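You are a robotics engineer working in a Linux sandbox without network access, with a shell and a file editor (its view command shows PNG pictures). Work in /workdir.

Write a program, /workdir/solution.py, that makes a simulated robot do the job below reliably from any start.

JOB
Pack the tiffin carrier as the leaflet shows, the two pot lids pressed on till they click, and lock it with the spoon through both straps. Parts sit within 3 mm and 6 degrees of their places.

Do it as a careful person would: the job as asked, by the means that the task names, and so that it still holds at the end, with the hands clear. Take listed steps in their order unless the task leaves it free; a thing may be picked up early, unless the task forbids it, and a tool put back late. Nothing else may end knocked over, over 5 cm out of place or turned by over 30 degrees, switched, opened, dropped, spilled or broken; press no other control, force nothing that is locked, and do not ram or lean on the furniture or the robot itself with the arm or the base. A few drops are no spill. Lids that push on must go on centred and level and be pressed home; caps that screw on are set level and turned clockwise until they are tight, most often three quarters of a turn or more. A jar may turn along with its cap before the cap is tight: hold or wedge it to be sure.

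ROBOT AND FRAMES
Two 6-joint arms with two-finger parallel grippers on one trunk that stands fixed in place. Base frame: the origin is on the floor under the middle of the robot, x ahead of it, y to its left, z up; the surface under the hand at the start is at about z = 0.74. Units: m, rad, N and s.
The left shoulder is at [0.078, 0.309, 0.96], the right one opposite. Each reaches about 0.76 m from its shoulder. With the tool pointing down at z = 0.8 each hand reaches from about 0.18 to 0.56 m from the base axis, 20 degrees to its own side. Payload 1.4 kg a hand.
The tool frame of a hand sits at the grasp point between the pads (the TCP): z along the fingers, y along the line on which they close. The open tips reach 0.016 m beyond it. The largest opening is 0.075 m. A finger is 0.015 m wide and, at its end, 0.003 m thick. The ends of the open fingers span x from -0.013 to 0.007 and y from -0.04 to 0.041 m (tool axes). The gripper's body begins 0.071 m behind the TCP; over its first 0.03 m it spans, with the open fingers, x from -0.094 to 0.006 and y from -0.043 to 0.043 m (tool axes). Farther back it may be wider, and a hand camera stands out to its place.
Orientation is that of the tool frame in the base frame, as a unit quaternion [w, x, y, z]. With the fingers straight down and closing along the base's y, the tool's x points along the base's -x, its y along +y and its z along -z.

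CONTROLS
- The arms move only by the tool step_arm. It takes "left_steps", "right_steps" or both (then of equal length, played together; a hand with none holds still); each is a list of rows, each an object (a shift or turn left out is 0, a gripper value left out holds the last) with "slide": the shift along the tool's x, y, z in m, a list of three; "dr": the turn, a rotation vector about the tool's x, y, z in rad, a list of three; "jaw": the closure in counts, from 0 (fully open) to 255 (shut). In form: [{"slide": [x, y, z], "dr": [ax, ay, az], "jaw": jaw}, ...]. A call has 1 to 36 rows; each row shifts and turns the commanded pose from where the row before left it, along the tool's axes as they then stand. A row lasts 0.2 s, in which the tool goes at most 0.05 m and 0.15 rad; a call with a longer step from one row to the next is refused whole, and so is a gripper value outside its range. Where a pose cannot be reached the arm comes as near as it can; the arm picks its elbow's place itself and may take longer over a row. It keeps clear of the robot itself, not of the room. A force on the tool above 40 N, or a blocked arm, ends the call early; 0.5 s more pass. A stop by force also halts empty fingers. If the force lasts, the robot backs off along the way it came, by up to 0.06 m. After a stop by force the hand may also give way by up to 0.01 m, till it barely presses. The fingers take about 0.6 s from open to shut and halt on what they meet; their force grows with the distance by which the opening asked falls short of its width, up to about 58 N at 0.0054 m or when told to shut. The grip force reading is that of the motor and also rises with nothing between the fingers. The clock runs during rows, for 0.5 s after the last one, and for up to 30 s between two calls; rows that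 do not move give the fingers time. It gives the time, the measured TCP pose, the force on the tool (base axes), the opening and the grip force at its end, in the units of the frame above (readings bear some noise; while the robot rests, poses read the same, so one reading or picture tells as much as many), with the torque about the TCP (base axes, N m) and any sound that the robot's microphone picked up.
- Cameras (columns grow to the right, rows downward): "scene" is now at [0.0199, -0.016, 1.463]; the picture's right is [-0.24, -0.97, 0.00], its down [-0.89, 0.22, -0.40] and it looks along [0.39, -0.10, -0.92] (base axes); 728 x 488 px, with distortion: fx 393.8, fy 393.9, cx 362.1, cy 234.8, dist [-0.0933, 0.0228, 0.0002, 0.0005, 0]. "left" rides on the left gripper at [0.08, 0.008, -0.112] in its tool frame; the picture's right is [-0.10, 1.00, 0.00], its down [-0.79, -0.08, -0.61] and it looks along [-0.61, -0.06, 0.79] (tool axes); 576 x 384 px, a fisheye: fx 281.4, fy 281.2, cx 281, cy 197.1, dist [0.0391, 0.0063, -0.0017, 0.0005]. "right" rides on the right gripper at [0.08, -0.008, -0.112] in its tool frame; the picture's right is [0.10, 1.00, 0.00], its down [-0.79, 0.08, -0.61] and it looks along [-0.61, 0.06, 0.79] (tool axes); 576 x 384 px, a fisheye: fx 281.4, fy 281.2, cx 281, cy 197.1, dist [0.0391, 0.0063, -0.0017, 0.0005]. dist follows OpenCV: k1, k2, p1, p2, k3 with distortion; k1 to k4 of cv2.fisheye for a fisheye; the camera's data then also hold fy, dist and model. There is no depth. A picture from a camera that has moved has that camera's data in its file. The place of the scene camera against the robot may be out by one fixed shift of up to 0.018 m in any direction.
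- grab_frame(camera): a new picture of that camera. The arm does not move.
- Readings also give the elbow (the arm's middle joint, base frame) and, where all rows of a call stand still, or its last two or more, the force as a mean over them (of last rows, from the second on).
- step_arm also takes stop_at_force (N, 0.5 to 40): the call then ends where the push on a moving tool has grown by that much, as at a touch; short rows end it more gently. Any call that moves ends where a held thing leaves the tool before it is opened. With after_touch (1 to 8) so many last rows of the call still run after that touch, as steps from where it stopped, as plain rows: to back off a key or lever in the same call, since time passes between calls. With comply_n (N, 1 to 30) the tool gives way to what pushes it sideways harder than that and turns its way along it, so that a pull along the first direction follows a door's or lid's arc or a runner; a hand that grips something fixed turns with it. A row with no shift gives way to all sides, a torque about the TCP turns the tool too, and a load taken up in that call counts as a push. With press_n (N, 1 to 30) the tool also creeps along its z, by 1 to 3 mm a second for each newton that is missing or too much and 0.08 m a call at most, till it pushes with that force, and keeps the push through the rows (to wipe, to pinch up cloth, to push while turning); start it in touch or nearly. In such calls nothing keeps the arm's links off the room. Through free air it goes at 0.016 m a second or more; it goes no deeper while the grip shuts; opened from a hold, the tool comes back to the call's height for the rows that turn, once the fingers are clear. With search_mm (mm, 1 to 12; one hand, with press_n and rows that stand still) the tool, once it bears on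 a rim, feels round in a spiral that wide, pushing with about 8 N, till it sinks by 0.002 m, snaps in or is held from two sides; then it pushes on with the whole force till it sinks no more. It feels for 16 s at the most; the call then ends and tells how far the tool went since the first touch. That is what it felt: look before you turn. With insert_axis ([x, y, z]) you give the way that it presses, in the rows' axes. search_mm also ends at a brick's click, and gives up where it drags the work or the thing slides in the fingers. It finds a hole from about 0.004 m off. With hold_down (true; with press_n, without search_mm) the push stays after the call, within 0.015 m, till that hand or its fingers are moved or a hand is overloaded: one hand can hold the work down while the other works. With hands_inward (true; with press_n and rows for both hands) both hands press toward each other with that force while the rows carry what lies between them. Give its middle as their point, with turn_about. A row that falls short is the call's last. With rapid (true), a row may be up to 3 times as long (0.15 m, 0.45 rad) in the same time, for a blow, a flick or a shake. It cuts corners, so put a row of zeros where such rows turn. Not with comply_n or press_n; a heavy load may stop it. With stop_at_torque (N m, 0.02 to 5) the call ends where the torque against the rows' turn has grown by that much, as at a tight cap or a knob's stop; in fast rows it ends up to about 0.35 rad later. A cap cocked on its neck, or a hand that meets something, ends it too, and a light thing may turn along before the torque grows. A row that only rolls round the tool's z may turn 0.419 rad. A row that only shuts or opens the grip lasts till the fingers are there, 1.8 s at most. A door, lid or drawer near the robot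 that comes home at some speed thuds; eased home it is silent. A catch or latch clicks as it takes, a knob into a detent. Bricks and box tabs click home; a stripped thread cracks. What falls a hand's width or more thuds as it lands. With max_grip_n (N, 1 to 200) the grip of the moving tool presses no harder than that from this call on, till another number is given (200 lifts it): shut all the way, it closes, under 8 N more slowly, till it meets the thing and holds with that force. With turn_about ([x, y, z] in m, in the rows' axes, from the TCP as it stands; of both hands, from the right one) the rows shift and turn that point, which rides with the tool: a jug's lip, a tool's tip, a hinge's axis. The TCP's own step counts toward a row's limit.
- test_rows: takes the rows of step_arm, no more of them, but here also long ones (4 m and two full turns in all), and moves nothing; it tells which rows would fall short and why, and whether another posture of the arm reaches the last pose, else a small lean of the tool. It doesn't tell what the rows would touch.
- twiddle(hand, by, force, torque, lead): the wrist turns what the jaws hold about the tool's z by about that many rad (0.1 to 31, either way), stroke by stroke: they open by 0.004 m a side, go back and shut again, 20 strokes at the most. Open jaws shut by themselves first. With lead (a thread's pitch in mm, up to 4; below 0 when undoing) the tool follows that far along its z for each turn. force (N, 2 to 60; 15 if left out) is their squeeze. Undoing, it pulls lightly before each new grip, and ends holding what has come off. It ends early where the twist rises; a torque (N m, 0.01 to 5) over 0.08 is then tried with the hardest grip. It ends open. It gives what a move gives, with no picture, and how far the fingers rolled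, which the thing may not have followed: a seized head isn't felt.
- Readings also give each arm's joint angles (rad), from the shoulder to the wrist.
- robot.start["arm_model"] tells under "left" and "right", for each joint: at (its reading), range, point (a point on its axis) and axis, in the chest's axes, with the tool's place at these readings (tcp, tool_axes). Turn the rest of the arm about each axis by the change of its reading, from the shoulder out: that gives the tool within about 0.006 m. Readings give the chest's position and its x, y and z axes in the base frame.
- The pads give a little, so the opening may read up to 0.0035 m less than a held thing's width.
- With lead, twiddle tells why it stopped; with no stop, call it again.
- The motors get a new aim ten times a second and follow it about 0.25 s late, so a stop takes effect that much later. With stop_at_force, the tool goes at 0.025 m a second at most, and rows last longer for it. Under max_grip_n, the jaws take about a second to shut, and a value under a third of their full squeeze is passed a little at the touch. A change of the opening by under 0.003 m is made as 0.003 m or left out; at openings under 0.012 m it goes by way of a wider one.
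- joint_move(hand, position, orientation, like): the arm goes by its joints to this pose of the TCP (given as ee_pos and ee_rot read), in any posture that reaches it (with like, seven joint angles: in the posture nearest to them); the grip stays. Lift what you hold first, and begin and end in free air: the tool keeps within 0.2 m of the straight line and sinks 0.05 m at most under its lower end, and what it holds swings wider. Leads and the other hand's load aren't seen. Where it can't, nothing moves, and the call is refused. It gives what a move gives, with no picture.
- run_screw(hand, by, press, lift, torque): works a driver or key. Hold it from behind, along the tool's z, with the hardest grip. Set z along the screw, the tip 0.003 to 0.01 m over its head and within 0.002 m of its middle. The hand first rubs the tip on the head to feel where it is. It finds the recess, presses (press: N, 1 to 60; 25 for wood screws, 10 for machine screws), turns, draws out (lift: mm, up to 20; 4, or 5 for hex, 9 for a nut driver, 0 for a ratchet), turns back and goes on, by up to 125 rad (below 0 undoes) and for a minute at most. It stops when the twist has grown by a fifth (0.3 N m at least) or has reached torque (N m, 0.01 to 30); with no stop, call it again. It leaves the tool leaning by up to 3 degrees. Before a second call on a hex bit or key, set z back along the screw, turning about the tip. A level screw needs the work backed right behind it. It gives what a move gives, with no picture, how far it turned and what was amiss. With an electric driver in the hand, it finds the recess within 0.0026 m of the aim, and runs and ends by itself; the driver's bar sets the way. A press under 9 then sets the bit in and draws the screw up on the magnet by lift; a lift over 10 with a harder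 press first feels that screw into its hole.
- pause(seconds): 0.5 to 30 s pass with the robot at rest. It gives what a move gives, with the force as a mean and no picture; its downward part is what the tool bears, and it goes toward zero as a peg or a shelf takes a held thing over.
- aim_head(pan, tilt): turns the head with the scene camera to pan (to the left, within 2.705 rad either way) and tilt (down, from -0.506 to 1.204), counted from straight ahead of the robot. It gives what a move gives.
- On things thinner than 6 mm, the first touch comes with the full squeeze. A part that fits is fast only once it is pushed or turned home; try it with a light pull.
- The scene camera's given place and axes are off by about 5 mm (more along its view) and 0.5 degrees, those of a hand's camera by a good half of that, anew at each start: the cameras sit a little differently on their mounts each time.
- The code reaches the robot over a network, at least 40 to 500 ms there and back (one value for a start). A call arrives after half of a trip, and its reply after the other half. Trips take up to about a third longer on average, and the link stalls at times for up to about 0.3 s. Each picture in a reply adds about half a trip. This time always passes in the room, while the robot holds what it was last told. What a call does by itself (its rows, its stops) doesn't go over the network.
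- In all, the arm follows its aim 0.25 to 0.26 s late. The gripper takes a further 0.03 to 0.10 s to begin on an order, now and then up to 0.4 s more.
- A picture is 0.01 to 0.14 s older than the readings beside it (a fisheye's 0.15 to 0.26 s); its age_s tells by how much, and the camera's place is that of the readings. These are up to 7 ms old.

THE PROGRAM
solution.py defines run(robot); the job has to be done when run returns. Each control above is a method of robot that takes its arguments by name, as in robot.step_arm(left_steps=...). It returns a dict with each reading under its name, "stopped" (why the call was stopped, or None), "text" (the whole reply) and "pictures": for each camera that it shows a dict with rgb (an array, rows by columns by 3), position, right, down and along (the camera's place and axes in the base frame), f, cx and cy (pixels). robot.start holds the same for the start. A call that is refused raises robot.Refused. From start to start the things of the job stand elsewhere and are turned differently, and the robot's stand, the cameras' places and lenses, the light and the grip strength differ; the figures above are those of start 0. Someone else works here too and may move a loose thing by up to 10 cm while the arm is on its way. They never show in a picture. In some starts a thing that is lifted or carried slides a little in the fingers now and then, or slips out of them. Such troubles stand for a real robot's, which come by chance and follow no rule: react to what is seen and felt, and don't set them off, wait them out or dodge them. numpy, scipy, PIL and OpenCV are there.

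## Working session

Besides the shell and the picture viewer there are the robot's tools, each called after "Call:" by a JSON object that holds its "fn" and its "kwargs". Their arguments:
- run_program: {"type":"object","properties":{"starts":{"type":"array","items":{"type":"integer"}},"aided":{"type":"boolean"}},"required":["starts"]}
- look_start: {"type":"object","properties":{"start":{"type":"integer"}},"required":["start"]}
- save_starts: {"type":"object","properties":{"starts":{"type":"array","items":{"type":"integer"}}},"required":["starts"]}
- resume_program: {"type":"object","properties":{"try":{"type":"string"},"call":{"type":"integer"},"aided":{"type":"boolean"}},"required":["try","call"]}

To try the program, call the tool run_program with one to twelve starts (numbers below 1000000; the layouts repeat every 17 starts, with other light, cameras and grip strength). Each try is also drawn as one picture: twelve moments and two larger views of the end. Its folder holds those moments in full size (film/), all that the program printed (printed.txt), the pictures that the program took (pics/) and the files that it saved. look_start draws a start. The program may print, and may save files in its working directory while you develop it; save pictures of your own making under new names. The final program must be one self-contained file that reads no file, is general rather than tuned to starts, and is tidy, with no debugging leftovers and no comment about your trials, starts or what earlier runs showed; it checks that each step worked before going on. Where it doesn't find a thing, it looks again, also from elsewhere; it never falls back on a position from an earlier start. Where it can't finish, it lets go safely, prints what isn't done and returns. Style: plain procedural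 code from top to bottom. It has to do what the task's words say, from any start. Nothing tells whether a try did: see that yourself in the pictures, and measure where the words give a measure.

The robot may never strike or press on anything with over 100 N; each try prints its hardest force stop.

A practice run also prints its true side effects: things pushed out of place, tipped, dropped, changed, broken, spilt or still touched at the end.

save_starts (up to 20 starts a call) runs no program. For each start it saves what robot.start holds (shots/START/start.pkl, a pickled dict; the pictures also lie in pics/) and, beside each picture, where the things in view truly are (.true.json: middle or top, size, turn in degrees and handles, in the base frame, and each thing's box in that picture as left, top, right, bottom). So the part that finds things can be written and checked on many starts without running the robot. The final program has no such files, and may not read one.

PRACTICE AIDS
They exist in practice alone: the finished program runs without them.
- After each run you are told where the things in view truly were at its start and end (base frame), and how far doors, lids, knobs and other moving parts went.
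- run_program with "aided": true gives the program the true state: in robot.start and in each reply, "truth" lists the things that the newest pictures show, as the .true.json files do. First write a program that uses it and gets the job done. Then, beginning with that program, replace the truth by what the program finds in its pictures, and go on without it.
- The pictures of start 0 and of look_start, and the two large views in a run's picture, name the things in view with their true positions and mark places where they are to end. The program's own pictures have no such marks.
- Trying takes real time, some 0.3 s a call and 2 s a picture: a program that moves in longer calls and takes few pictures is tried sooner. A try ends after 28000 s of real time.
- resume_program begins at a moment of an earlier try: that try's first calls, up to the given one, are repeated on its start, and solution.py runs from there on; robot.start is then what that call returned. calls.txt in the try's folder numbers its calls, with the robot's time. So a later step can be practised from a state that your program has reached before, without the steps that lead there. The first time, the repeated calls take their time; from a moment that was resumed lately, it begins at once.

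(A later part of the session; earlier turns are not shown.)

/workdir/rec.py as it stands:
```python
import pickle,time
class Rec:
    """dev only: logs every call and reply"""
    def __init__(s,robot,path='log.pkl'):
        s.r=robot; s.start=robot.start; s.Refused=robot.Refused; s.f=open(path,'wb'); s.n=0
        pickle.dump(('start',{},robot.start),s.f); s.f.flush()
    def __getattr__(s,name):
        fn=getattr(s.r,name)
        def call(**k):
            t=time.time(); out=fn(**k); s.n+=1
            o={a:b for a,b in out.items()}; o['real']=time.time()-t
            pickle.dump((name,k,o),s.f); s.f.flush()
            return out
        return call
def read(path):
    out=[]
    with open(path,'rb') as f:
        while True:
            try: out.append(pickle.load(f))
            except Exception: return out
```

```bash
cd /workdir && cat src/p4_plan.py src/p5_move.py
```

```text
# ---------------------------------------------------------------- room to move
# Paths are arrays of joint readings. A cargo is a part's name with its pose in the hand.

FAR = 0.06
LEVERS = np.array([0.45, 0.45, 0.4, 0.22, 0.17, 0.1])
STAND_FRONT, STAND_TOP = 0.135, 0.89
room = {}


def balls(points, radius=0.0):
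    return np.column_stack([points, np.broadcast_to(radius, len(points))])


def arm_balls(hand, q):
    frames = true_links(hand, q)
    starts, ends, radii = arm_rods(hand, frames)
    along = starts + np.linspace(0, 1, 7)[:, None, None] * (ends - starts)
    fingers = [apply(frames[6] @ shift(y=aside), piece['corners']) for piece, aside in hand_pieces(arms[hand]['width'])]
    return np.vstack([balls(along.reshape(-1, 3), np.tile(radii, 7) + 0.01), balls(np.vstack(fingers), 0.02)])


def surroundings(without=()):
    """Balls (x, y, z, radius) that stand for all things in the room but the arms and the named parts."""
    neck = balls(block_points((-20,), (0,), np.arange(900, 1500, 50)), 0.075)
    parts = [balls(apply(pose_of(name), SHAPES[name]['points'])) for name in things if name not in without]
    return np.vstack([room['clutter'], neck] + parts)


def clearance(hand, path, width, others, cargo=None, ground=None):
    """How near the arm, the hand and its cargo come to anything, at each point of a path."""
    frames = true_links(hand, path)
    starts, ends, radii = arm_rods(hand, frames)
    corners = np.vstack([piece['corners'] + (0, aside, 0) for piece, aside in hand_pieces(width)])
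    body = apply(frames[6], corners)
    gap = np.minimum(FAR, np.maximum(body[..., 0] - STAND_FRONT, body[..., 2] - STAND_TOP).min(1))
    gap = np.minimum(gap, body[..., 1].min(1) - room['wall'])
    for end in (starts[:, 1:], ends[:, 1:]):
        above = np.min([end[..., 2] - (ground or TABLE), end[..., 1] - room['wall'],
                        np.maximum(end[..., 0] - STAND_FRONT, end[..., 2] - STAND_TOP)], 0)
        gap = np.minimum(gap, (above - radii[1:]).min(1))
    if ground:
        gap = np.minimum(gap, body[..., 2].min(1) - ground)
    foot = starts[:, :1] - (0, 0, 0.07)
    outer = np.concatenate([body, ends[:, -1:]], 1)
    own = rod_distance(outer, np.concatenate([foot, starts[:, :1]], 1), np.concatenate([starts[:, :1], ends[:, :1]], 1))
    gap = np.minimum(gap, own.min((1, 2)) - 0.075)
    for i in range(len(radii)):
        span = np.vstack([starts[:, i], ends[:, i]])
        reach = (radii[i] + FAR + others[:, 3])[:, None]
        near = others[((others[:, :3] > span.min(0) - reach) & (others[:, :3] < span.max(0) + reach)).all(1)]
        if len(near):
            distance = rod_distance(near[:, :3], starts[:, i:i + 1], ends[:, i:i + 1])[..., 0]
            gap = np.minimum(gap, (distance - near[:, 3]).min(1) - radii[i])
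    local = apply(inverse(frames[6]), others[:, :3])
    local[..., 1] = np.abs(local[..., 1])
    at, which = np.nonzero((np.abs(local - (-0.045, 0, -0.034)) - others[:, 3:] < np.array([52, 65, 50]) * MM + FAR).all(-1))
    near = local[at, which]
    inside = [((near - (0, aside, 0)) @ piece['planes'][:, :3].T + piece['planes'][:, 3]).max(1)
              for piece, aside in [(PALM, 0)] + [(piece, width / 2) for piece in FINGERS[1]]]
    np.minimum.at(gap, at, np.min(inside, 0) - others[which, 3])
    if cargo:
        shape, T = SHAPES[cargo[0]], frames[6] @ cargo[1]
        local = apply(inverse(T), others[:, :3]) / MM
        local[..., 0] = np.maximum(np.abs(local[..., 0]) - shape['radius'] + shape['girth'], 0)
        aside = np.linalg.norm(local[..., :2], axis=-1) - shape['girth']
        beyond = np.maximum(aside, np.abs(local[..., 2] - shape['height'] / 2) - shape['height'] / 2) * MM
        front = np.maximum(T[:, 0, 3] - shape['radius'] * MM - STAND_FRONT, T[:, 2, 3] - STAND_TOP)
        own = rod_distance(T[:, None, :3, 3], starts[:, :1], ends[:, :1])[:, 0, 0] - shape['radius'] * MM - 0.06
        gap = np.min([gap, (beyond - others[:, 3]).min(1), front, own, T[:, 2, 3] - ground,
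                      T[:, 1, 3] - shape['radius'] * MM - room['wall']], 0)
    return gap


def straight(hand, poses, step=0.008):
    """The path along straight lines through the given poses of the tool."""
    way = [poses[0]]
    for a, b in zip(poses, poses[1:]):
        motion = to_six(inverse(a) @ b)
        count = int(max(np.linalg.norm(motion[:3]), 0.2 * np.linalg.norm(motion[3:])) / step) + 1
        way += [a @ to_pose(motion * (i + 1) / count) for i in range(count)]
    return readings_for(hand, np.array(way))


def levelled(hand, path, cargo):
    if cargo is None:
        return path
    T = true_links(hand, path)[6] @ cargo[1]
    return readings_for(hand, shift(*T[:, :3, 3].T) @ turn('z', heading(T)) @ inverse(cargo[1]))


def travel(a, b):
    return np.linalg.norm((a - b) * LEVERS, axis=-1)


def blend(hand, a, b, cargo):
    """From one posture to another by the joints, with the cargo kept level on the way."""
    share = np.linspace(0, 1, int(travel(a, b) / 0.015) + 3)[:, None]
    path = levelled(hand, a + share * (b - a), cargo)
    return path + (1 - share) * (a - path[0]) + share * (b - path[-1])


def route(hand, start, goal, width, cargo=None):
    """A free path between two postures: the shortest over waypoints above them and strewn between."""
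    others = np.vstack([surroundings(cargo[:1] if cargo else ()), arm_balls(OTHER[hand], arms[OTHER[hand]]['q'])])
    nodes = ends = np.array([start, goal])
    tight = clearance(hand, ends, width, others, cargo, room['ground'])
    tools = true_links(hand, ends)[6]

    def slack(path, margin):
        away = np.linalg.norm(true_links(hand, path)[6][:, None, :3, 3] - tools[:, :3, 3], axis=-1)
        wanted = np.minimum(margin, (tight - 0.003 + 8 * margin * np.maximum(away - 0.015, 0)).min(1))
        return np.minimum(0.2 * (joint_room(path) - min(0.03, joint_room(ends).min() - 0.01)),
                          clearance(hand, path, width, others, cargo, room['ground']) - wanted)

    for count, margin in ((30, 0.024), (120, 0.022), (200, 0.016), (200, 0.01)):
        rise = np.repeat(np.arange(0.03, 0.3, 0.03), 2)
        above = readings_for(hand, shift(z=rise) @ np.tile(tools, (len(rise) // 2, 1, 1)))
        between = start + rng.uniform(-0.1, 1.1, (count, 6)).mean(1, keepdims=True) * (goal - start)
        between = np.where(rng.random((count, 1)) < 0.5, between, ends[rng.integers(2, size=count)])
        offsets = rng.normal((-0.03, 0, 0.08), (0.06, 0.06, 0.09), (count, 3))
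        strewn = readings_for(hand, shift(*offsets.T) @ true_links(hand, between + rng.normal(0, 0.15, (count, 6)))[6])
        fresh = levelled(hand, np.vstack([above, strewn]), cargo)
        nodes = np.vstack([nodes, fresh[slack(fresh, margin) > 0]])
        cost, legs, scaled = travel(nodes[:, None], nodes) + 0.03, {}, nodes * LEVERS
        for _ in range(30 + count // 2):
            before = dijkstra(cost, indices=0, return_predecessors=True)[1]
            if before[1] < 0:
                break
            chain = [1]
            while chain[0] != 0:
                chain.insert(0, before[chain[0]])
            for i, j in zip(chain, chain[1:]):
                if (i, j) not in legs:
                    legs[i, j] = blend(hand, nodes[i], nodes[j], cargo)
                    free = slack(legs[i, j], margin)
                    if free.min() < 0 or np.abs(np.diff(legs[i, j], axis=0)).max() > 0.35:
                        worst = scaled[i] + np.argmin(free) / (len(free) - 1) * (scaled[j] - scaled[i])
                        cost[rod_distance(worst[None], scaled[:, None], scaled[None])[:, 0] < -1.5 * free.min()] = np.inf
                        cost[i, j] = cost[j, i] = np.inf
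                        break
            else:
                return np.vstack([start[None]] + [legs[pair][1:] for pair in zip(chain, chain[1:])])
    raise Trouble(f'no free way for the {hand} hand')


# ---------------------------------------------------------------- where to take hold

def grasps(name):
    """Poses of the tool on a part, with their cost: the camera sees best with little lean."""
    shape = SHAPES[name]
    around, yaw, roll, lean = grid(shape.get('around', (0,)), shape.get('facings', (0,)), shape.get('rolls', (0,)),
                                   range(-32, 57, 8))
    poses = (turn('z', around * DEG) @ shift(*np.array(shape['hold']) * MM) @ turn('x', roll * DEG)
             @ pointing(yaw * DEG, lean * DEG) @ inverse(PINCH))
    return poses, (np.maximum(0, lean - 12) / 18) ** 2 + (np.minimum(0, lean) / 25) ** 2 + (roll / 20) ** 2 + (around / 90) ** 2


def likenesses(name):
    """The turns about its axis that leave a part looking the same."""
    return turn('z', np.arange(0, 2 * np.pi - 0.01, SHAPES[name].get('period', 10 * DEG)))


def opening(name):
    return min(0.075, (SHAPES[name]['thickness'] + 2 * SHAPES[name]['spare']) * MM)


def strain(path):
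    """The cost of postures near the ends of the joints' travel or with a nearly straight elbow."""
    return (np.maximum(0, 1 - joint_room(path) / 0.3) ** 2 + np.maximum(0, 1 - (path[..., 2] - CRANK) / 0.7) ** 2
            + 0.05 * path[..., 5] ** 2)


def options(name, poses, hands=HANDS, grasp=None):
    """The least cost of leading a part through poses, by hand, grasp and likeness of the part."""
    tools, own = grasps(name) if grasp is None else (grasp[None], np.zeros(1))
    ways = poses @ likenesses(name)[:, None]
    least = np.full((2, len(tools), len(ways)), np.inf)
    for hand in hands:
        keys = readings_for(hand, ways @ tools[:, None, None])
        least[HANDS.index(hand)] = np.where(joint_room(keys).min(-1) > 0.06, strain(keys).max(-1) + own[:, None] / 2, np.inf)
    return dict(name=name, ways=ways, tools=tools, least=least, known={}, others=surroundings((name,)))


def full_cost(option, key):
    """The cost of a hand and grasp with regard to what stands around, and the part's last pose."""
    if key not in option['known']:
        hand, grasp, width = HANDS[key[0]], option['tools'][key[1]], opening(option['name'])
        costs, best = option['least'][key], (np.inf, None)
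        for i in np.argsort(costs):
            if costs[i] >= best[0]:
                break
            way = option['ways'][i]
            keys = readings_for(hand, way @ grasp)
            own = balls(apply(way[-1], SHAPES[option['name']]['points']))
            gap = min(clearance(hand, keys, width, option['others']).min(),
                      0.006 + clearance(hand, keys[-1:], width, own)[0])
            if gap > 0.002:
                path = straight(hand, way @ grasp, 0.015)
                gap = min(gap, clearance(hand, path, width, option['others']).min())
                cost = costs[i] + 3 * max(0, 1 - gap / 0.014) ** 2
                if gap > 0.002 and cost < best[0] and np.abs(np.diff(path, axis=0)).max() < 0.3:
                    best = (cost, way[-1])
        option['known'][key] = best
    return option['known'][key]


def pair_bounds(first, last):
    return first['least'].min(-1) + last['least'].min(-1)


def best_leg(first, last, limit=np.inf):
    """The cheapest hand and grasp that serve at both ends of a leg."""
    bounds, best = pair_bounds(first, last), dict(cost=limit)
    for key in zip(*np.unravel_index(np.argsort(bounds, None), bounds.shape)):
        if bounds[key] >= best['cost']:
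            break
        cost, end = full_cost(last, key)
        if cost < best['cost'] and cost + full_cost(first, key)[0] < best['cost']:
            best = dict(cost=cost + full_cost(first, key)[0], hand=HANDS[key[0]], grasp=last['tools'][key[1]],
                        start=full_cost(first, key)[1], end=end)
    return best if 'hand' in best else dict(cost=np.inf)


def free_spots(name, near, count, reserved=()):
    """Places on the table with room for a part, the nearest to a point first."""
    spots = np.column_stack(grid(np.arange(0.2, 0.6, 0.01), np.arange(-0.6, 0.4, 0.01)))
    others = np.vstack([surroundings((name,)), *reserved])
    gap = (cdist(spots, others[:, :2]) - others[:, 3]).min(1)
    gap = np.minimum(gap, spots[:, 0] - STAND_FRONT) - SHAPES[name]['radius'] * MM
    costs = np.where(gap > 0.01, np.linalg.norm(spots - near, axis=1) + 2 * np.maximum(0, 0.03 - gap), np.inf)
    chosen = []
    while len(chosen) < count and costs.min() < np.inf:
        chosen.append(spots[np.argmin(costs)])
        costs[np.linalg.norm(spots - chosen[-1], axis=1) < 0.04] = np.inf
    return chosen


# ---------------------------------------------------------------- moving the arms
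# A joint trails its aim by its friction and gives way to loads; the aims sent make up for both.

STIFFNESS = np.array([80, 80, 80, 10, 10, 10])
FRICTION = np.array([4, 4, 4, 6, 6, 5]) * 1e-3
JITTER = np.array([2.2, 3, 3, 2.5, 2.2, 2.2]) * 1e-3
PARKED = np.array([-1.45, -0.38, 1.76, 1.25, 1.57, 0])
SUBSETS = np.array(list(itertools.product((0, 1), repeat=6)))


def read_arms(reply):
    """Takes the joints' readings, made finer by the reading of the tool's position."""
    for hand, arm in arms.items():
        q = np.delete(reply[hand + '_joint angles'], 2)
        frames = links(hand, q)
        tool = frames[6][:3, 3]
        J = adjoint(shift(*-tool))[:3] @ joint_twists(hand, frames).T
        q = q + J.T @ np.linalg.solve(J @ J.T + 0.01 * np.eye(3), reply[hand + '_ee_pos'] - tool)
        loosen_play(hand, q - arm.get('q', q))
        arm.update(q=q, width=reply[hand + '_gripper_width'])


def begin_arms(robot):
    for hand in SIDE:
        arms[hand] = dict(load=np.zeros(3), load_at=np.zeros(3), bias=np.zeros(6), gap=0.075)
    read_arms(robot.start)
    for hand in SIDE:
        take_aim(robot, hand)


def take_aim(robot, hand):
    """Sets the arm's aim to where it stands, so that the aim is known."""
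    arm = arms[hand]
    aim = aims_for(hand, arm['q'], np.zeros(6), arm['load'])
    T = links(hand, aim)[6]
    arm.update(aim=aim, way=np.zeros(6))
    read_arms(robot.joint_move(hand=hand, position=T[:3, 3].tolist(),
                               orientation=np.roll(Rotation.from_matrix(T[:3, :3]).as_quat(), 1).tolist()))


def aims_for(hand, q, way, load):
    """The aims at which joints that move the given way (1, -1 or 0) come to rest at q under a load."""
    arm, frames = arms[hand], links(hand, q)
    twists = joint_twists(hand, frames)
    borne = torques(twists, apply(frames[6], arm['load_at'][None])[..., 0, :], load)
    friction = FRICTION + 0.09 * np.abs(borne + own_weight(frames, twists)) / STIFFNESS
    return np.clip(q + arm['bias'] + way * friction - borne / STIFFNESS, LOWEST + 0.002, HIGHEST - 0.002)


def paced(path, speed):
    """A path as rows of 0.2 s that speed up and slow down smoothly."""
    along = np.r_[0, np.cumsum(np.maximum(travel(path[1:], path[:-1]), 0.2 * np.abs(np.diff(path, axis=0)).max(1)))]
    count = int(along[-1] / (0.2 * speed) + 0.7) + 1
    pace = np.minimum(np.minimum(np.arange(1, count + 3), np.arange(count + 2, 0, -1)), 3) if count > 1 else np.ones(1)
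    marks = along[-1] * np.cumsum(pace) / pace.sum()
    return np.column_stack([np.interp(marks, along, joint) for joint in path.T])


def rows_to(hand, aims):
    """The rows that lead from the present aim through the given ones."""
    rows, T = [], links(hand, arms[hand]['aim'])[6]
    for goal in links(hand, aims)[6]:
        step = to_six(inverse(T) @ goal)
        for left in range(int(max(np.linalg.norm(step[:3]) / 0.048, np.linalg.norm(step[3:]) / 0.145)) + 1, 0, -1):
            step = to_six(inverse(T) @ goal) / left
            rows.append(dict(slide=step[:3].tolist(), dr=step[3:].tolist()))
            T = T @ to_pose(step)
    arms[hand]['aim'] = aims[-1]
    return rows + [{}, {}]


def send(robot, hand, rows, **options):
    """Plays rows and notes any click; a stop by force ends the step."""
    for first in range(0, len(rows), 36):
        reply = robot.step_arm(**{hand + '_steps': rows[first:first + 36]}, **options)
        read_arms(reply)
        arms[hand]['clicked'] = arms[hand].get('clicked') or 'click' in reply['text']
        if reply['stopped']:
            take_aim(robot, hand)
            raise Trouble(f'the {hand} hand was stopped: {reply["stopped"]}')
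    return reply


def learn_bias(hand, wanted, moved):
    """Joints that fell short of where they were sent, or went beyond it, will do much the same next time."""
    arm = arms[hand]
    short = wanted - arm['q']
    unhindered = np.abs(short).max() < 0.018
    arm['bias'] = np.clip(0.92 * arm['bias'] + 0.55 * unhindered * moved * np.clip(short, -0.008, 0.008), -0.012, 0.012)


def jaw_for(gap):
    return int(np.clip(round(255 - gap / 0.075 * 247), 0, 255)) if gap < 0.075 else 0


def drive(robot, hand, path, speed=0.2, load=None, gap=None):
    """Follows a path, while the load borne and the fingers' opening go over to new values."""
    arm, free = arms[hand], load is None
    goals = paced(np.vstack([arm['q'], path]), speed)
    load = arm['load'] if free else np.array(load, float)
    if len(goals) < 4 and np.linalg.norm(load - arm['load']) > 1:
        goals = np.vstack([goals, goals[[-1, -1, -1]]])
    loads = arm['load'] + np.linspace(0, 1, len(goals) + 1)[1:, None] * (load - arm['load'])
    ways, last = [np.zeros(6)], arm['q']
    for q in goals:
        moving = np.abs(q - last) > 0.0012
        ways.append(np.where(moving, np.sign(q - last), ways[-1]))
        last = np.where(moving, q, last)
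    rows = rows_to(hand, aims_for(hand, goals, np.array(ways[1:]), loads))
    if gap is not None and gap != arm['gap']:
        rows[0] = dict(rows[0], jaw=jaw_for(gap))
        arm['gap'] = gap
    arm.update(load=load, wanted=goals[-1])
    send(robot, hand, rows)
    learn_bias(hand, goals[-1], free * 0.6 * np.abs(ways[-1]))


def nudge(robot, hand, step, free=True):
    """A small step of some joints; the others get their aims set so that they stay where they are."""
    arm = arms[hand]
    wanted = arm['wanted'] = arm['q'] + step
    aim = aims_for(hand, wanted, np.sign(step), arm['load'])
    send(robot, hand, rows_to(hand, aim[None]))
    learn_bias(hand, wanted, free * np.abs(np.sign(step)))


def best_step(hand, nose, goal, tolerance):
    """The joint step that best brings a pose on the hand to a goal; every joint moved adds its jitter."""
    frames = true_links(hand, arms[hand]['q'])
    miss = to_six(inverse(goal) @ frames[6] @ nose) / tolerance
    J = adjoint(inverse(goal)) @ joint_twists(hand, frames).T / tolerance[:, None] * SUBSETS[:, None]
    steps = np.linalg.solve(np.swapaxes(J, 1, 2) @ J + 100 * np.eye(6), (-miss @ J)[..., None])
    costs = ((miss + (J @ steps)[..., 0]) ** 2).sum(1) + 0.5 * ((J * JITTER) ** 2).sum((1, 2))
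    return steps[np.argmin(costs), :, 0] * (np.abs(miss).max() > 1)


def settle(robot, hand, nose, goal, tolerance, tries=4):
    """Nudges until the readings put a pose on the hand at its goal; tells whether it was there already."""
    for count in range(tries):
        step = best_step(hand, nose, goal, tolerance)
        if not step.any():
            return count == 0
        nudge(robot, hand, step)
    return False


def fingers(robot, hand, gap, **options):
    arms[hand]['gap'] = gap
    send(robot, hand, [dict(jaw=jaw_for(gap)), {}, {}], **options)


def cargo_of(hand):
    return next(((name, relative(name, hand)) for name in things if things[name]['carrier'] == hand), None)


def go(robot, hand, goal, gap=None):
    """Takes a free way to a posture."""
    arm, cargo = arms[hand], cargo_of(hand)
    path = route(hand, arm['q'], goal, max(arm['width'], gap or 0), cargo)
    drive(robot, hand, path, 0.12 if cargo else 0.2, gap=gap)


def slide(robot, hand, poses, speed=0.06, load=None):
    """Goes straight through the given poses of the tool."""
    drive(robot, hand, straight(hand, [pose_of(hand), *poses])[1:], speed, load)


def park(robot, hand):
    if travel(arms[hand]['q'], PARKED) > 0.03:
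        go(robot, hand, PARKED, 0.075)


def picture_of(robot, camera):
    return prepare(robot.grab_frame(camera=camera)['pictures'][camera], camera)


def look(robot, camera):
    for name, thing in things.items():
        if thing['carrier'] in SIDE:
            doubt(name, spread(0.5, 0.5, 0.5, 0.5))
    return study(picture_of(robot, camera))
```

```bash
cd /workdir && cat src/p7_work.py; cat devrun.py
```

```text
# ---------------------------------------------------------------- the parts' ways into the carrier
# A stop on a part's way: the thing it is reckoned from, the place on that and the tolerance (mm).
# The last stop is where the part is to stay. Tiers and the top lid enter between the straps from
# the side, so that they cannot catch on the straps' tips.

def stop(reference, place, tolerance):
    return dict(reference=reference, pose=shift(*np.array(place) * MM), tolerance=np.array(tolerance) * MM)


def straight_down(reference, heights, y=0):
    """From a loose stop to a fine one just above an opening, and on into it."""
    tolerances = [(2.5, 2.5, 4), (0.8, 0.8, 1.5)] + [(2, 2, 3)] * (len(heights) - 2)
    return [stop(reference, (0, y, z), tolerance) for z, tolerance in zip(heights, tolerances)]


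def tier_way(below):
    z = 3.5 if below == 'frame' else 46
    return [stop('frame', (0, 58, 240), (8, 8, 8)), stop('frame', (0, 58, 200), (3, 6, 4)), stop('frame', (0, 24, 198.5), (1.5, 3, 1.5)),
            stop('frame', (0, 0, 198.5), (2.5, 2, 3)), stop('frame', (0, 0, 180), (3, 3, 5)),
            stop(below, (0, 0, z + 8.5), (0.7, 0.7, 2)), stop(below, (0, 0, z), (2, 2, 2))]


def inner_lid_way(tier):
    return [stop('frame', (0, 0, 238), (3, 3, 4))] + straight_down(tier, (0, 55, 44, 27.8))[1:]


WAYS = {'rice tier': tier_way('frame'), 'inner lid 1': inner_lid_way('rice tier'),
        'curry tier': tier_way('rice tier'), 'inner lid 2': inner_lid_way('curry tier'),
        'chapati tier': tier_way('curry tier'), 'inner lid 3': inner_lid_way('chapati tier'),
        'empty tier': tier_way('chapati tier'),
        'red pot': straight_down('empty tier', (68, 20, 5), 25.3), 'green pot': straight_down('empty tier', (68, 20, 5), -25.3),
        'red lid': straight_down('red pot', (66, 29, 17)), 'green lid': straight_down('green pot', (66, 29, 17)),
        'top lid': [stop('frame', (0, 55, 240), (8, 8, 8)), stop('frame', (0, 55, 204), (1.5, 6, 3)),
                    stop('empty tier', (0, 0, 55), (0.8, 0.8, 1.5)), stop('empty tier', (0, 0, 44.5), (2, 2, 2))],
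        'handle': straight_down('frame', (245, 231, 220, 207)),
        'spoon': [stop('frame', (175, 0, 212), (3, 1.5, 1.5)), stop('frame', (158, 0, 209), (2, 1, 0.8)),
                  stop('frame', (140, 0, 208.5), (3, 1, 1)), stop('frame', (45, 0, 208.5), (3, 1, 1)),
                  stop('frame', (14, 0, 208.5), (1, 2, 2))]}


def rise_of(name):
    """How far above its grasp a hand comes and goes."""
    return max(60, SHAPES[name]['height'] - SHAPES[name]['hold'][2] + 25) * MM


def table_way(name, spot, yaw):
    """The way down onto a spot of the table."""
    T = shift(*spot) @ turn('z', yaw)
    return [dict(stop('table', (0, 0, 0), (4, 4, 4)), pose=shift(z=z) @ T) for z in (rise_of(name), 0)]


def poses_of(way):
    return np.array([pose_of(at['reference']) @ at['pose'] for at in way])


def like(name, T, near):
    """The likeness of a part's pose T whose heading is closest to that of the pose near."""
    angle = heading(inverse(T) @ near)
    return T @ turn('z', angle - wrap(angle, SHAPES[name]['period']) if 'period' in SHAPES[name] else angle)


def goal_at(name, at):
    return like(name, poses_of([at])[0], pose_of(name))


def miss_at(name, at):
    """How far a part is off a stop: its shift and turn in the stop's axes."""
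    goal = poses_of([at])[0]
    return to_six(inverse(goal) @ like(name, pose_of(name), goal))


def plan(name, way):
    """The next leg for a part: along its way or, where no grasp serves well, to a spot between."""
    picks = options(name, shift(z=np.array([rise_of(name), 0])) @ pose_of(name))
    puts = options(name, poses_of(way), HANDS if way[-1]['reference'] == 'table' else ('right',))
    best = dict(best_leg(picks, puts), way=way)
    total, between = best['cost'], []
    if total > DETOUR + picks['least'].min() + puts['least'].min():
        for spot in free_spots(name, HANDOVER, 10):
            for yaw in np.arange(0, SHAPES[name].get('period', 0.1) - 0.01, np.pi / 6):
                down = table_way(name, spot, yaw)
                middle = options(name, poses_of(down))
                between.append((DETOUR + pair_bounds(picks, middle).min() + pair_bounds(middle, puts).min(), middle, down))
    for bound, middle, down in sorted(between, key=lambda entry: entry[0])[:15]:
        if bound < total - 0.5:
            second = best_leg(middle, puts, total - DETOUR)['cost']
            first = best_leg(picks, middle, total - DETOUR - second) if second < np.inf else dict(cost=np.inf)
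            if DETOUR + first['cost'] + second < total:
                best, total = dict(first, way=down), DETOUR + first['cost'] + second
    if total == np.inf:
        raise Trouble(f'no hand can take the {name} to its place')
    return best


DETOUR, HANDOVER = 1.0, (0.33, 0.0)

# ---------------------------------------------------------------- picking up and putting down

def weight_of(name):
    return (0, 0, -9.81 * SHAPES[name]['mass'])


def absent(fit):
    return fit is not None and fit['share'] < 0.4 and len(fit['edges']) > 20


def holding(hand, name):
    return arms[hand]['gap'] == 0 and abs(arms[hand]['width'] / MM - SHAPES[name]['thickness']) < 5 and arms[hand]['width'] > 1.2 * MM


def pick(robot, hand, name, grasp):
    """Takes a part by a grasp (the tool's pose on the part) and lifts it."""
    shape, hold = SHAPES[name], shift(*(grasp @ PINCH)[:3, 3])
    park(robot, OTHER[hand])
    go(robot, hand, readings_for(hand, shift(z=rise_of(name)) @ pose_of(name) @ grasp), opening(name))
    fit = look(robot, hand).get(name)
    for rise, tolerance in ((rise_of(name) - 0.03, spread(2.5, 4, 2, 2)), (0, spread(1.8, 1.4, 1.5, 1.5))):
        if fit is not None and not fit['good']:
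            raise Trouble(f'the {name} is not where it was')
        slide(robot, hand, [shift(z=rise) @ pose_of(name) @ grasp])
        fit = look(robot, hand).get(name)
        if not settle(robot, hand, inverse(grasp) @ hold, shift(z=rise) @ pose_of(name) @ hold, tolerance, 3):
            fit = look(robot, hand).get(name)
    if absent(fit):
        raise Trouble(f'the {name} is not between the fingers')
    fingers(robot, hand, 0, max_grip_n=shape.get('grip', 200))
    if not holding(hand, name):
        raise Trouble(f'the fingers missed the {name}')
    set_thing(name, hand, relative(name, hand), spread(2, 1.5, 1.5, 2))
    arms[hand]['load_at'] = apply(relative(name, hand), UP[None] * 0.3 * shape['height'] * MM)[0]
    look(robot, hand)
    slide(robot, hand, [shift(z=0.008) @ pose_of(hand)], load=weight_of(name))
    slide(robot, hand, [shift(z=0.055) @ pose_of(hand)])
    doubt(name, spread(1.5, 1.5, 2, 1.5))
    look(robot, hand)
    if not holding(hand, name):
        raise Trouble(f'the {name} has slipped out')


def tool_for(hand, name, T):
    """The tool's pose that brings the part in the hand to the pose T."""
    return T @ inverse(relative(name, hand))


def look_inside(robot, hand, way):
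    """A look while a part may be touching the carrier and shifting it."""
    if way[-1]['reference'] != 'table':
        doubt('frame', spread(0.6, 0.1, 0.2, 0.6))
    return look(robot, hand)


def align(robot, hand, name, way, at):
    """Nudges and looks in turn till the leading point of the part in the hand is at a stop."""
    nose = shift(SHAPES[name].get('nose', 0) * MM)
    tolerance = np.r_[at['tolerance'], 1 * DEG, 1 * DEG, (15 * at['tolerance'][1] if 'period' in SHAPES[name] else 0.3)]
    for _ in range(4):
        goal = poses_of([at])[0]
        if settle(robot, hand, inverse(pose_of(hand)) @ like(name, pose_of(name), goal) @ nose, goal @ nose, tolerance):
            return
        look_inside(robot, hand, way)


def lag_at(name, way, index):
    """How far a part is short of a stop, along the way there."""
    ends = poses_of(way[index - 1:index + 1])[:, :3, 3]
    return (ends[1] - pose_of(name)[:3, 3]) @ unit(ends[1] - ends[0])


def lower(robot, hand, name, way):
    """The last step of a way, made by the joints that disturb its line least; tells whether the part got there."""
    for beyond in (0.002, 0.003):
        goal = shift(z=-beyond) @ goal_at(name, way[-1])
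        tolerance = np.r_[spread(0.5, 2.5, 1.5, 0)[:5], 2 * DEG if 'period' in SHAPES[name] else 0.3]
        nudge(robot, hand, best_step(hand, relative(name, hand), goal, tolerance), free=False)
        look_inside(robot, hand, way)
        note('down', name, way[-1])
        if lag_at(name, way, len(way) - 1) < 0.0018:
            return True
    return False


def follow(robot, hand, name, way):
    """Leads a part from stop to stop up to the last but one; where it is held up, it goes back and tries again."""
    index, setbacks = 0, 0
    while True:
        note('arrive', name, way[index])
        align(robot, hand, name, way, way[index])
        note('aligned', name, way[index])
        if index == len(way) - 2:
            return
        index += 1
        slide(robot, hand, [tool_for(hand, name, goal_at(name, way[index]))])
        look_inside(robot, hand, way)
        if lag_at(name, way, index) > 0.007:
            note('BLOCKED', name, way[index])
            setbacks, index = setbacks + 1, index - 1
            slide(robot, hand, [tool_for(hand, name, goal_at(name, way[index]))])
            look_inside(robot, hand, way)
            if setbacks > 2:
                raise Trouble(f'the {name} is held up on its way')


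TAPS = [(0, 0), (1.3, 0), (0, -1.3), (-1.3, 0), (0, 1.3), (1.8, -1.8), (1.8, 1.8), (-1.8, 1.8), (-1.8, -1.8), (0, 0)]


def put(robot, hand, name, way, end):
    """Takes the part in the hand along its way; end is the likeness in which it is to arrive."""
    go(robot, hand, readings_for(hand, tool_for(hand, name, like(name, poses_of(way)[0], end))))
    verdict = look_inside(robot, hand, way)
    if way[-1]['reference'] != 'table' and not any(verdict[part]['good'] for part in verdict if part == 'frame' or packed(part)):
        raise Trouble('the carrier is not where it was')
    follow(robot, hand, name, way)
    checkpoint(robot, name + ' hover')
    if 'pot' in way[-1]['reference']:
        return press(robot, hand, name, way)
    for aside in np.array(TAPS) * MM:
        tap = [dict(at, pose=at['pose'] @ shift(*aside)) for at in way[-2:]]
        align(robot, hand, name, tap, tap[0])
        note('aligned', name, way[-2])
        if lower(robot, hand, name, tap):
            return
        slide(robot, hand, [shift(z=0.006) @ pose_of(hand)])
        look_inside(robot, hand, way)
    raise Trouble(f'the {name} does not go in')


def press(robot, hand, name, way):
    at = way[-1]
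    arms[hand]['clicked'] = False
    lower(robot, hand, name, way)
    for force in (6, 12, 18, 24, 30):
        if arms[hand]['clicked']:
            break
        drive(robot, hand, arms[hand]['q'][None], 0.02, (0, 0, force))
        look_inside(robot, hand, way)
        note(f'press {force}', name, at)


def let_go(robot, hand, name, way):
    at = way[-1]
    if np.abs(arms[hand]['load']).max() > 1.5:
        drive(robot, hand, arms[hand]['q'][None], load=(0, 0, 0))
    arms[hand]['load'] = np.zeros(3)
    fingers(robot, hand, opening(name))
    set_thing(name, at['reference'], like(name, relative(name, at['reference']), at['pose']), spread(1.5, 1.5, 1.2, 1.5))
    above = max(rise_of(name), -np.diff(poses_of(way)[[0, -1], 2, 3])[0])
    for up in (0.025, above - 0.025):
        slide(robot, hand, [shift(z=up) @ pose_of(hand)], 0.08)
        look_inside(robot, hand, way)
        note('left', name, at)
    for flat in ('frame', name):
        if things[flat]['carrier'] == 'table':
            lay_flat(flat)


def carry(robot, name, way):
    """Takes a part along a way or, where it has to change grasps, to a spot between."""
    leg = plan(name, way)
    hand = leg['hand']
    print('=====', name, hand, round(leg['cost'], 1), 'lean %.0f' % (tilt(leg['grasp'] @ DOWN) / DEG), leg['grasp'][:3, 3] / MM,
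          leg['way'][-1]['reference'], leg['end'][:2, 3] / MM)
    set_turned(name, inverse(pose_of(name)) @ leg['start'])
    pick(robot, hand, name, leg['grasp'])
    print('  in hand', to_six(leg['grasp'] @ relative(name, hand)) * (1e3, 1e3, 1e3, 57, 57, 57), arms[hand]['width'])
    SHAPES[name]['raised'] = 0
    put(robot, hand, name, leg['way'], leg['end'])
    let_go(robot, hand, name, leg['way'])


# ---------------------------------------------------------------- after a mishap

def set_aside(robot, hand, name):
    """Stands the part in the hand on a free spot of the table."""
    grasp, best = inverse(relative(name, hand)), (np.inf, None, None)
    for spot in free_spots(name, pose_of(name)[:2, 3], 12):
        for yaw in np.arange(0, SHAPES[name].get('period', 0.1) - 0.01, np.pi / 6):
            way = table_way(name, spot, yaw)
            cost, end = full_cost(options(name, poses_of(way), (hand,), grasp), (HANDS.index(hand), 0))
            best = min(best, (cost, way, end), key=lambda entry: entry[0])
    if best[1] is None:
        raise Trouble(f'no room to set the {name} down')
    put(robot, hand, name, *best[1:])
    let_go(robot, hand, name, best[1])


def recover(robot, name):
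    """Frees the hands and finds the part again."""
    for hand in SIDE:
        held = things[name]['carrier'] == hand and holding(hand, name)
        if not held and arms[hand]['gap'] == 0:
            arms[hand]['load'] = np.zeros(3)
            fingers(robot, hand, opening(name))
        if travel(arms[hand]['q'], PARKED) > 0.03:
            slide(robot, hand, [shift(z=0.05) @ pose_of(hand)])
        if held:
            inspect(robot, 'scene')
            set_aside(robot, hand, name)
    if things[name]['carrier'] in SIDE:
        set_thing(name, 'table', shift(*pose_of(name)[:2, 3]) @ turn('z', heading(pose_of(name))), spread(8, 0.2, 0.1, 8))
    for hand in SIDE:
        park(robot, hand)
    inspect(robot, 'scene')


# ---------------------------------------------------------------- the job

def packed(name):
    return name in things and things[name]['carrier'] in SHAPES


def siting():
    """The next errand for standing the frame where the right hand works best: straps nearly in line with that arm."""
    out = pose_of('frame')[:2, 3] - SHOULDER['right'][:2, 3]
    skew = wrap(np.arctan2(out[1], out[0]) - 168 * DEG - heading(pose_of('frame')), np.pi)
    reach, angle = grid(np.arange(0.335, 0.4, 0.005), np.arange(0, 56, 1) * DEG)
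    spots = SHOULDER['right'][:2, 3] + reach[:, None] * np.c_[np.cos(angle), np.sin(angle)]
    fixed = (cdist(spots, room['clutter'][:, :2]) - room['clutter'][:, 3]).min(1) - 0.062
    nearest = np.argmin(np.linalg.norm(spots - pose_of('frame')[:2, 3], axis=1))
    if abs(skew) < 8 * DEG and np.linalg.norm(spots[nearest] - pose_of('frame')[:2, 3]) < 0.012 and fixed[nearest] > 0.07:
        if np.cos(np.arctan2(out[1], out[0]) - heading(pose_of('frame'))) > 0:
            set_turned('frame', turn('z', np.pi))
        return None
    gaps = {name: cdist(spots, apply(pose_of(name), SHAPES[name]['points'])[:, :2]).min(1) - 0.062 for name in things if name != 'frame'}
    costs = ((reach - 0.36) / 0.035) ** 2 + (angle - 0.5) ** 2 + 30 * np.maximum(0, 1 - fixed / 0.1)
    for name, gap in gaps.items():
        costs += np.where(gap < 0.012, 30 if name == 'spoon' else 2.5, np.maximum(0, 1.5 - gap / 0.016))
    best = np.argmin(costs)
    for name, gap in gaps.items():
        if gap[best] < 0.012:
            T = pose_of(name)
            return name, table_way(name, free_spots(name, T[:2, 3], 1, [(*spots[best], TABLE, 0.075)])[0], heading(T))
    return 'frame', table_way('frame', spots[best], angle[best] - 168 * DEG)


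def next_errand():
    """The next part to be moved, and its way; parts that later ones hide are no longer looked for."""
    done = list(itertools.takewhile(packed, WAYS))
    for i, name in enumerate(done):
        things[name]['covered'] = any(later in TIERS + ('top lid',) for later in done[i + 1:])
    name = list(WAYS)[len(done)]
    return (None if done else siting()) or (name, WAYS[name])


def pack(robot):
    mishaps = 0
    while not packed('spoon'):
        checkpoint(robot, 'errand')
        inspect(robot, 'scene')
        find_missing(robot)
        name, way = next_errand()
        try:
            carry(robot, name, way)
        except Trouble as trouble:
            print(f'Mishap with the {name}: {trouble}.')
            mishaps += 1
            if mishaps > 3:
                raise
            recover(robot, name)


def note(*a):
    pass


def checkpoint(*a):
    pass
"""dev only: logging, overlays, truth initialisation, checkpoints"""
import sys,os,time,pickle,glob,json,traceback
sys.path.insert(0,'/workdir'); sys.path.insert(0,'/workdir/tools')
os.environ['OMP_NUM_THREADS']='1'; os.environ['OPENBLAS_NUM_THREADS']='1'
import numpy as np, cv2
cv2.setNumThreads(1)
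import core as C
from core import *
from dev import draw,label,layout,truth_list,NAMES
from rec import Rec
np.set_printoptions(precision=1,suppress=True,linewidth=200)
U=np.r_[[1e3]*3,[1/DEG]*3]
N={'pic':0}
def fm(v,d=1): return '['+' '.join(f'{x:.{d}f}' for x in v)+']'
def hook(robot,overlay=True,first=0):
    R=Rec(robot); R.n=first; st=C.study; sd=C.send
    os.makedirs('ov',exist_ok=True); SF=open('states.pkl','wb')
    def study(p,*a,**k):
        before=pickle.dumps((dict(belief,P=belief['P'].astype(np.float32)),arms,things))
        v=st(p,*a,**k); N['pic']+=1
        pickle.dump((R.n,p['camera'],before,{n:(f['pose'],f['good'],f['share'],things[n]['carrier']) for n,f in v.items()}),SF); SF.flush()
        print(f"   p[{R.n}] {p['camera']}",' '.join(f"{a[:3]}{a[-1]}{'' if f['good'] else '!'}:{f['share']:.2f}/{f['surprise']:.0f}" for a,f in v.items() if not f['good'] or f['surprise']>8 or things[a]['carrier']!='table' or a=='frame'),flush=True)
        if overlay: cv2.imwrite(f"ov/{R.n:04d}{p['camera'][0]}.jpg",label(draw(p,v,1.5),f"{p['camera']} call {R.n}"),[cv2.IMWRITE_JPEG_QUALITY,85])
        return v
    def send(robot,hand,rows,**k):
        r=sd(robot,hand,rows,**k); a=arms[hand]
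        txt=r['text']; snd=[l for l in txt.split('\n') if 'sound' in l.lower() or 'hear' in l.lower() or 'short' in l.lower() or 'click' in l.lower()]
        print(f"   m[{R.n}] t={r['t']:.0f} {hand[0]} rows {len(rows)} miss {fm((a['q']-a.get('wanted',a['q']))*1e3,0)} bias {fm(a['bias']*1e3,0)} w {a['width']*1e3:.1f} F {fm(r[hand+'_force'])}",*snd,flush=True)
        return r
    def note(tag,name,at):
        print(f"  {tag}[{R.n}] {name} @{at['reference'][:5]} {at['pose'][0,3]*1e3:.0f},{at['pose'][2,3]*1e3:.0f}: {fm(miss_at(name,at)*U)} +-{fm(uncertainty(name,at['reference'])[:5]*U[:5])}",flush=True)
    def checkpoint(robot,name): save(R,name.replace(' ','_'))
    en=C.enter
    def enter(p,name,place):
        if name in things: print(f"  REENTER[{R.n}] {name} {p['camera']} moved {fm((place[:2,3]-pose_of(name)[:2,3])*1e3,0)} turned {wrap(heading(place)-heading(pose_of(name)),SHAPES[name].get('period',1e-9))/DEG:.0f}",flush=True)
        en(p,name,place)
    C.enter=enter; C.study=study; C.send=send; C.note=note; C.checkpoint=checkpoint
    return R
def which_layout(robot):
    p=np.array(robot.start['right_ee_pos']+robot.start['left_ee_pos'])
    return int(np.argmin([np.abs(p-np.array(o['right_ee_pos']+o['left_ee_pos'])).sum() for o in (pickle.load(open(f'/workdir/shots/{s}/start.pkl','rb')) for s in range(17))]))
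def save(R,name):
    pickle.dump((belief,arms,things,dict(room,raised=SHAPES['spoon']['raised'])),open(f'ck_{R.n}.pkl','wb')); print(f' == checkpoint {name} at call {R.n}')
def load(path):
    for d,s in zip((belief,arms,things,room),pickle.load(open(path,'rb'))): d.clear(); d.update(s)
    SHAPES['spoon']['raised']=room.get('raised',13)
def six(T): return to_six(T)*U
def truth_init(lay):
    items=layout(lay)
    for n,T in truth_list(items).items(): set_thing(n,'table',T,spread(1,0.2,0.1,1 if 'period' in SHAPES[n] else 0.01))
    F=pose_of('frame')
    if np.sin(heading(F)+0.5)>0: set_turned('frame',turn('z',np.pi))
    cl=[]
    for t in items:
        if NAMES.get(t['name'],t['name']) in SHAPES or t['name'] in ('inner lid','tiffin leaflet','spoon rest') or 'centre' not in t or t['centre'][1]>0.8: continue
        s=np.array(t['size'])/2
        P=np.column_stack(grid(*[np.linspace(-a,a,int(2*a/0.02)+2) for a in s])); cl.append(apply(shift(*t['centre'])@turn('z',t['yaw']*DEG),P))
    far=max(0.63,max(pose_of(n)[0,3]+0.07 for n in things if -0.42<pose_of(n)[1,3]<0.0))
    cl.append(block_points((far*1e3,),np.arange(-430,0,20),np.arange(740,1010,20)))
    room['clutter']=balls(np.vstack(cl),0.005)
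def first_survey(robot,start):
    for h,s in SIDE.items():
        p=prepare(start['pictures'][h],h); study_fingers(p); C.study(p)
    for h,s in SIDE.items():
        for y,yaw in ((0.12,-0.7),(0.33,0.3)):
            go(robot,h,readings_for(h,shift(0.3,y*s,1.03)@pointing(yaw*s,0.25))); p=picture_of(robot,h); study_fingers(p); C.study(p)
        park(robot,h)
```

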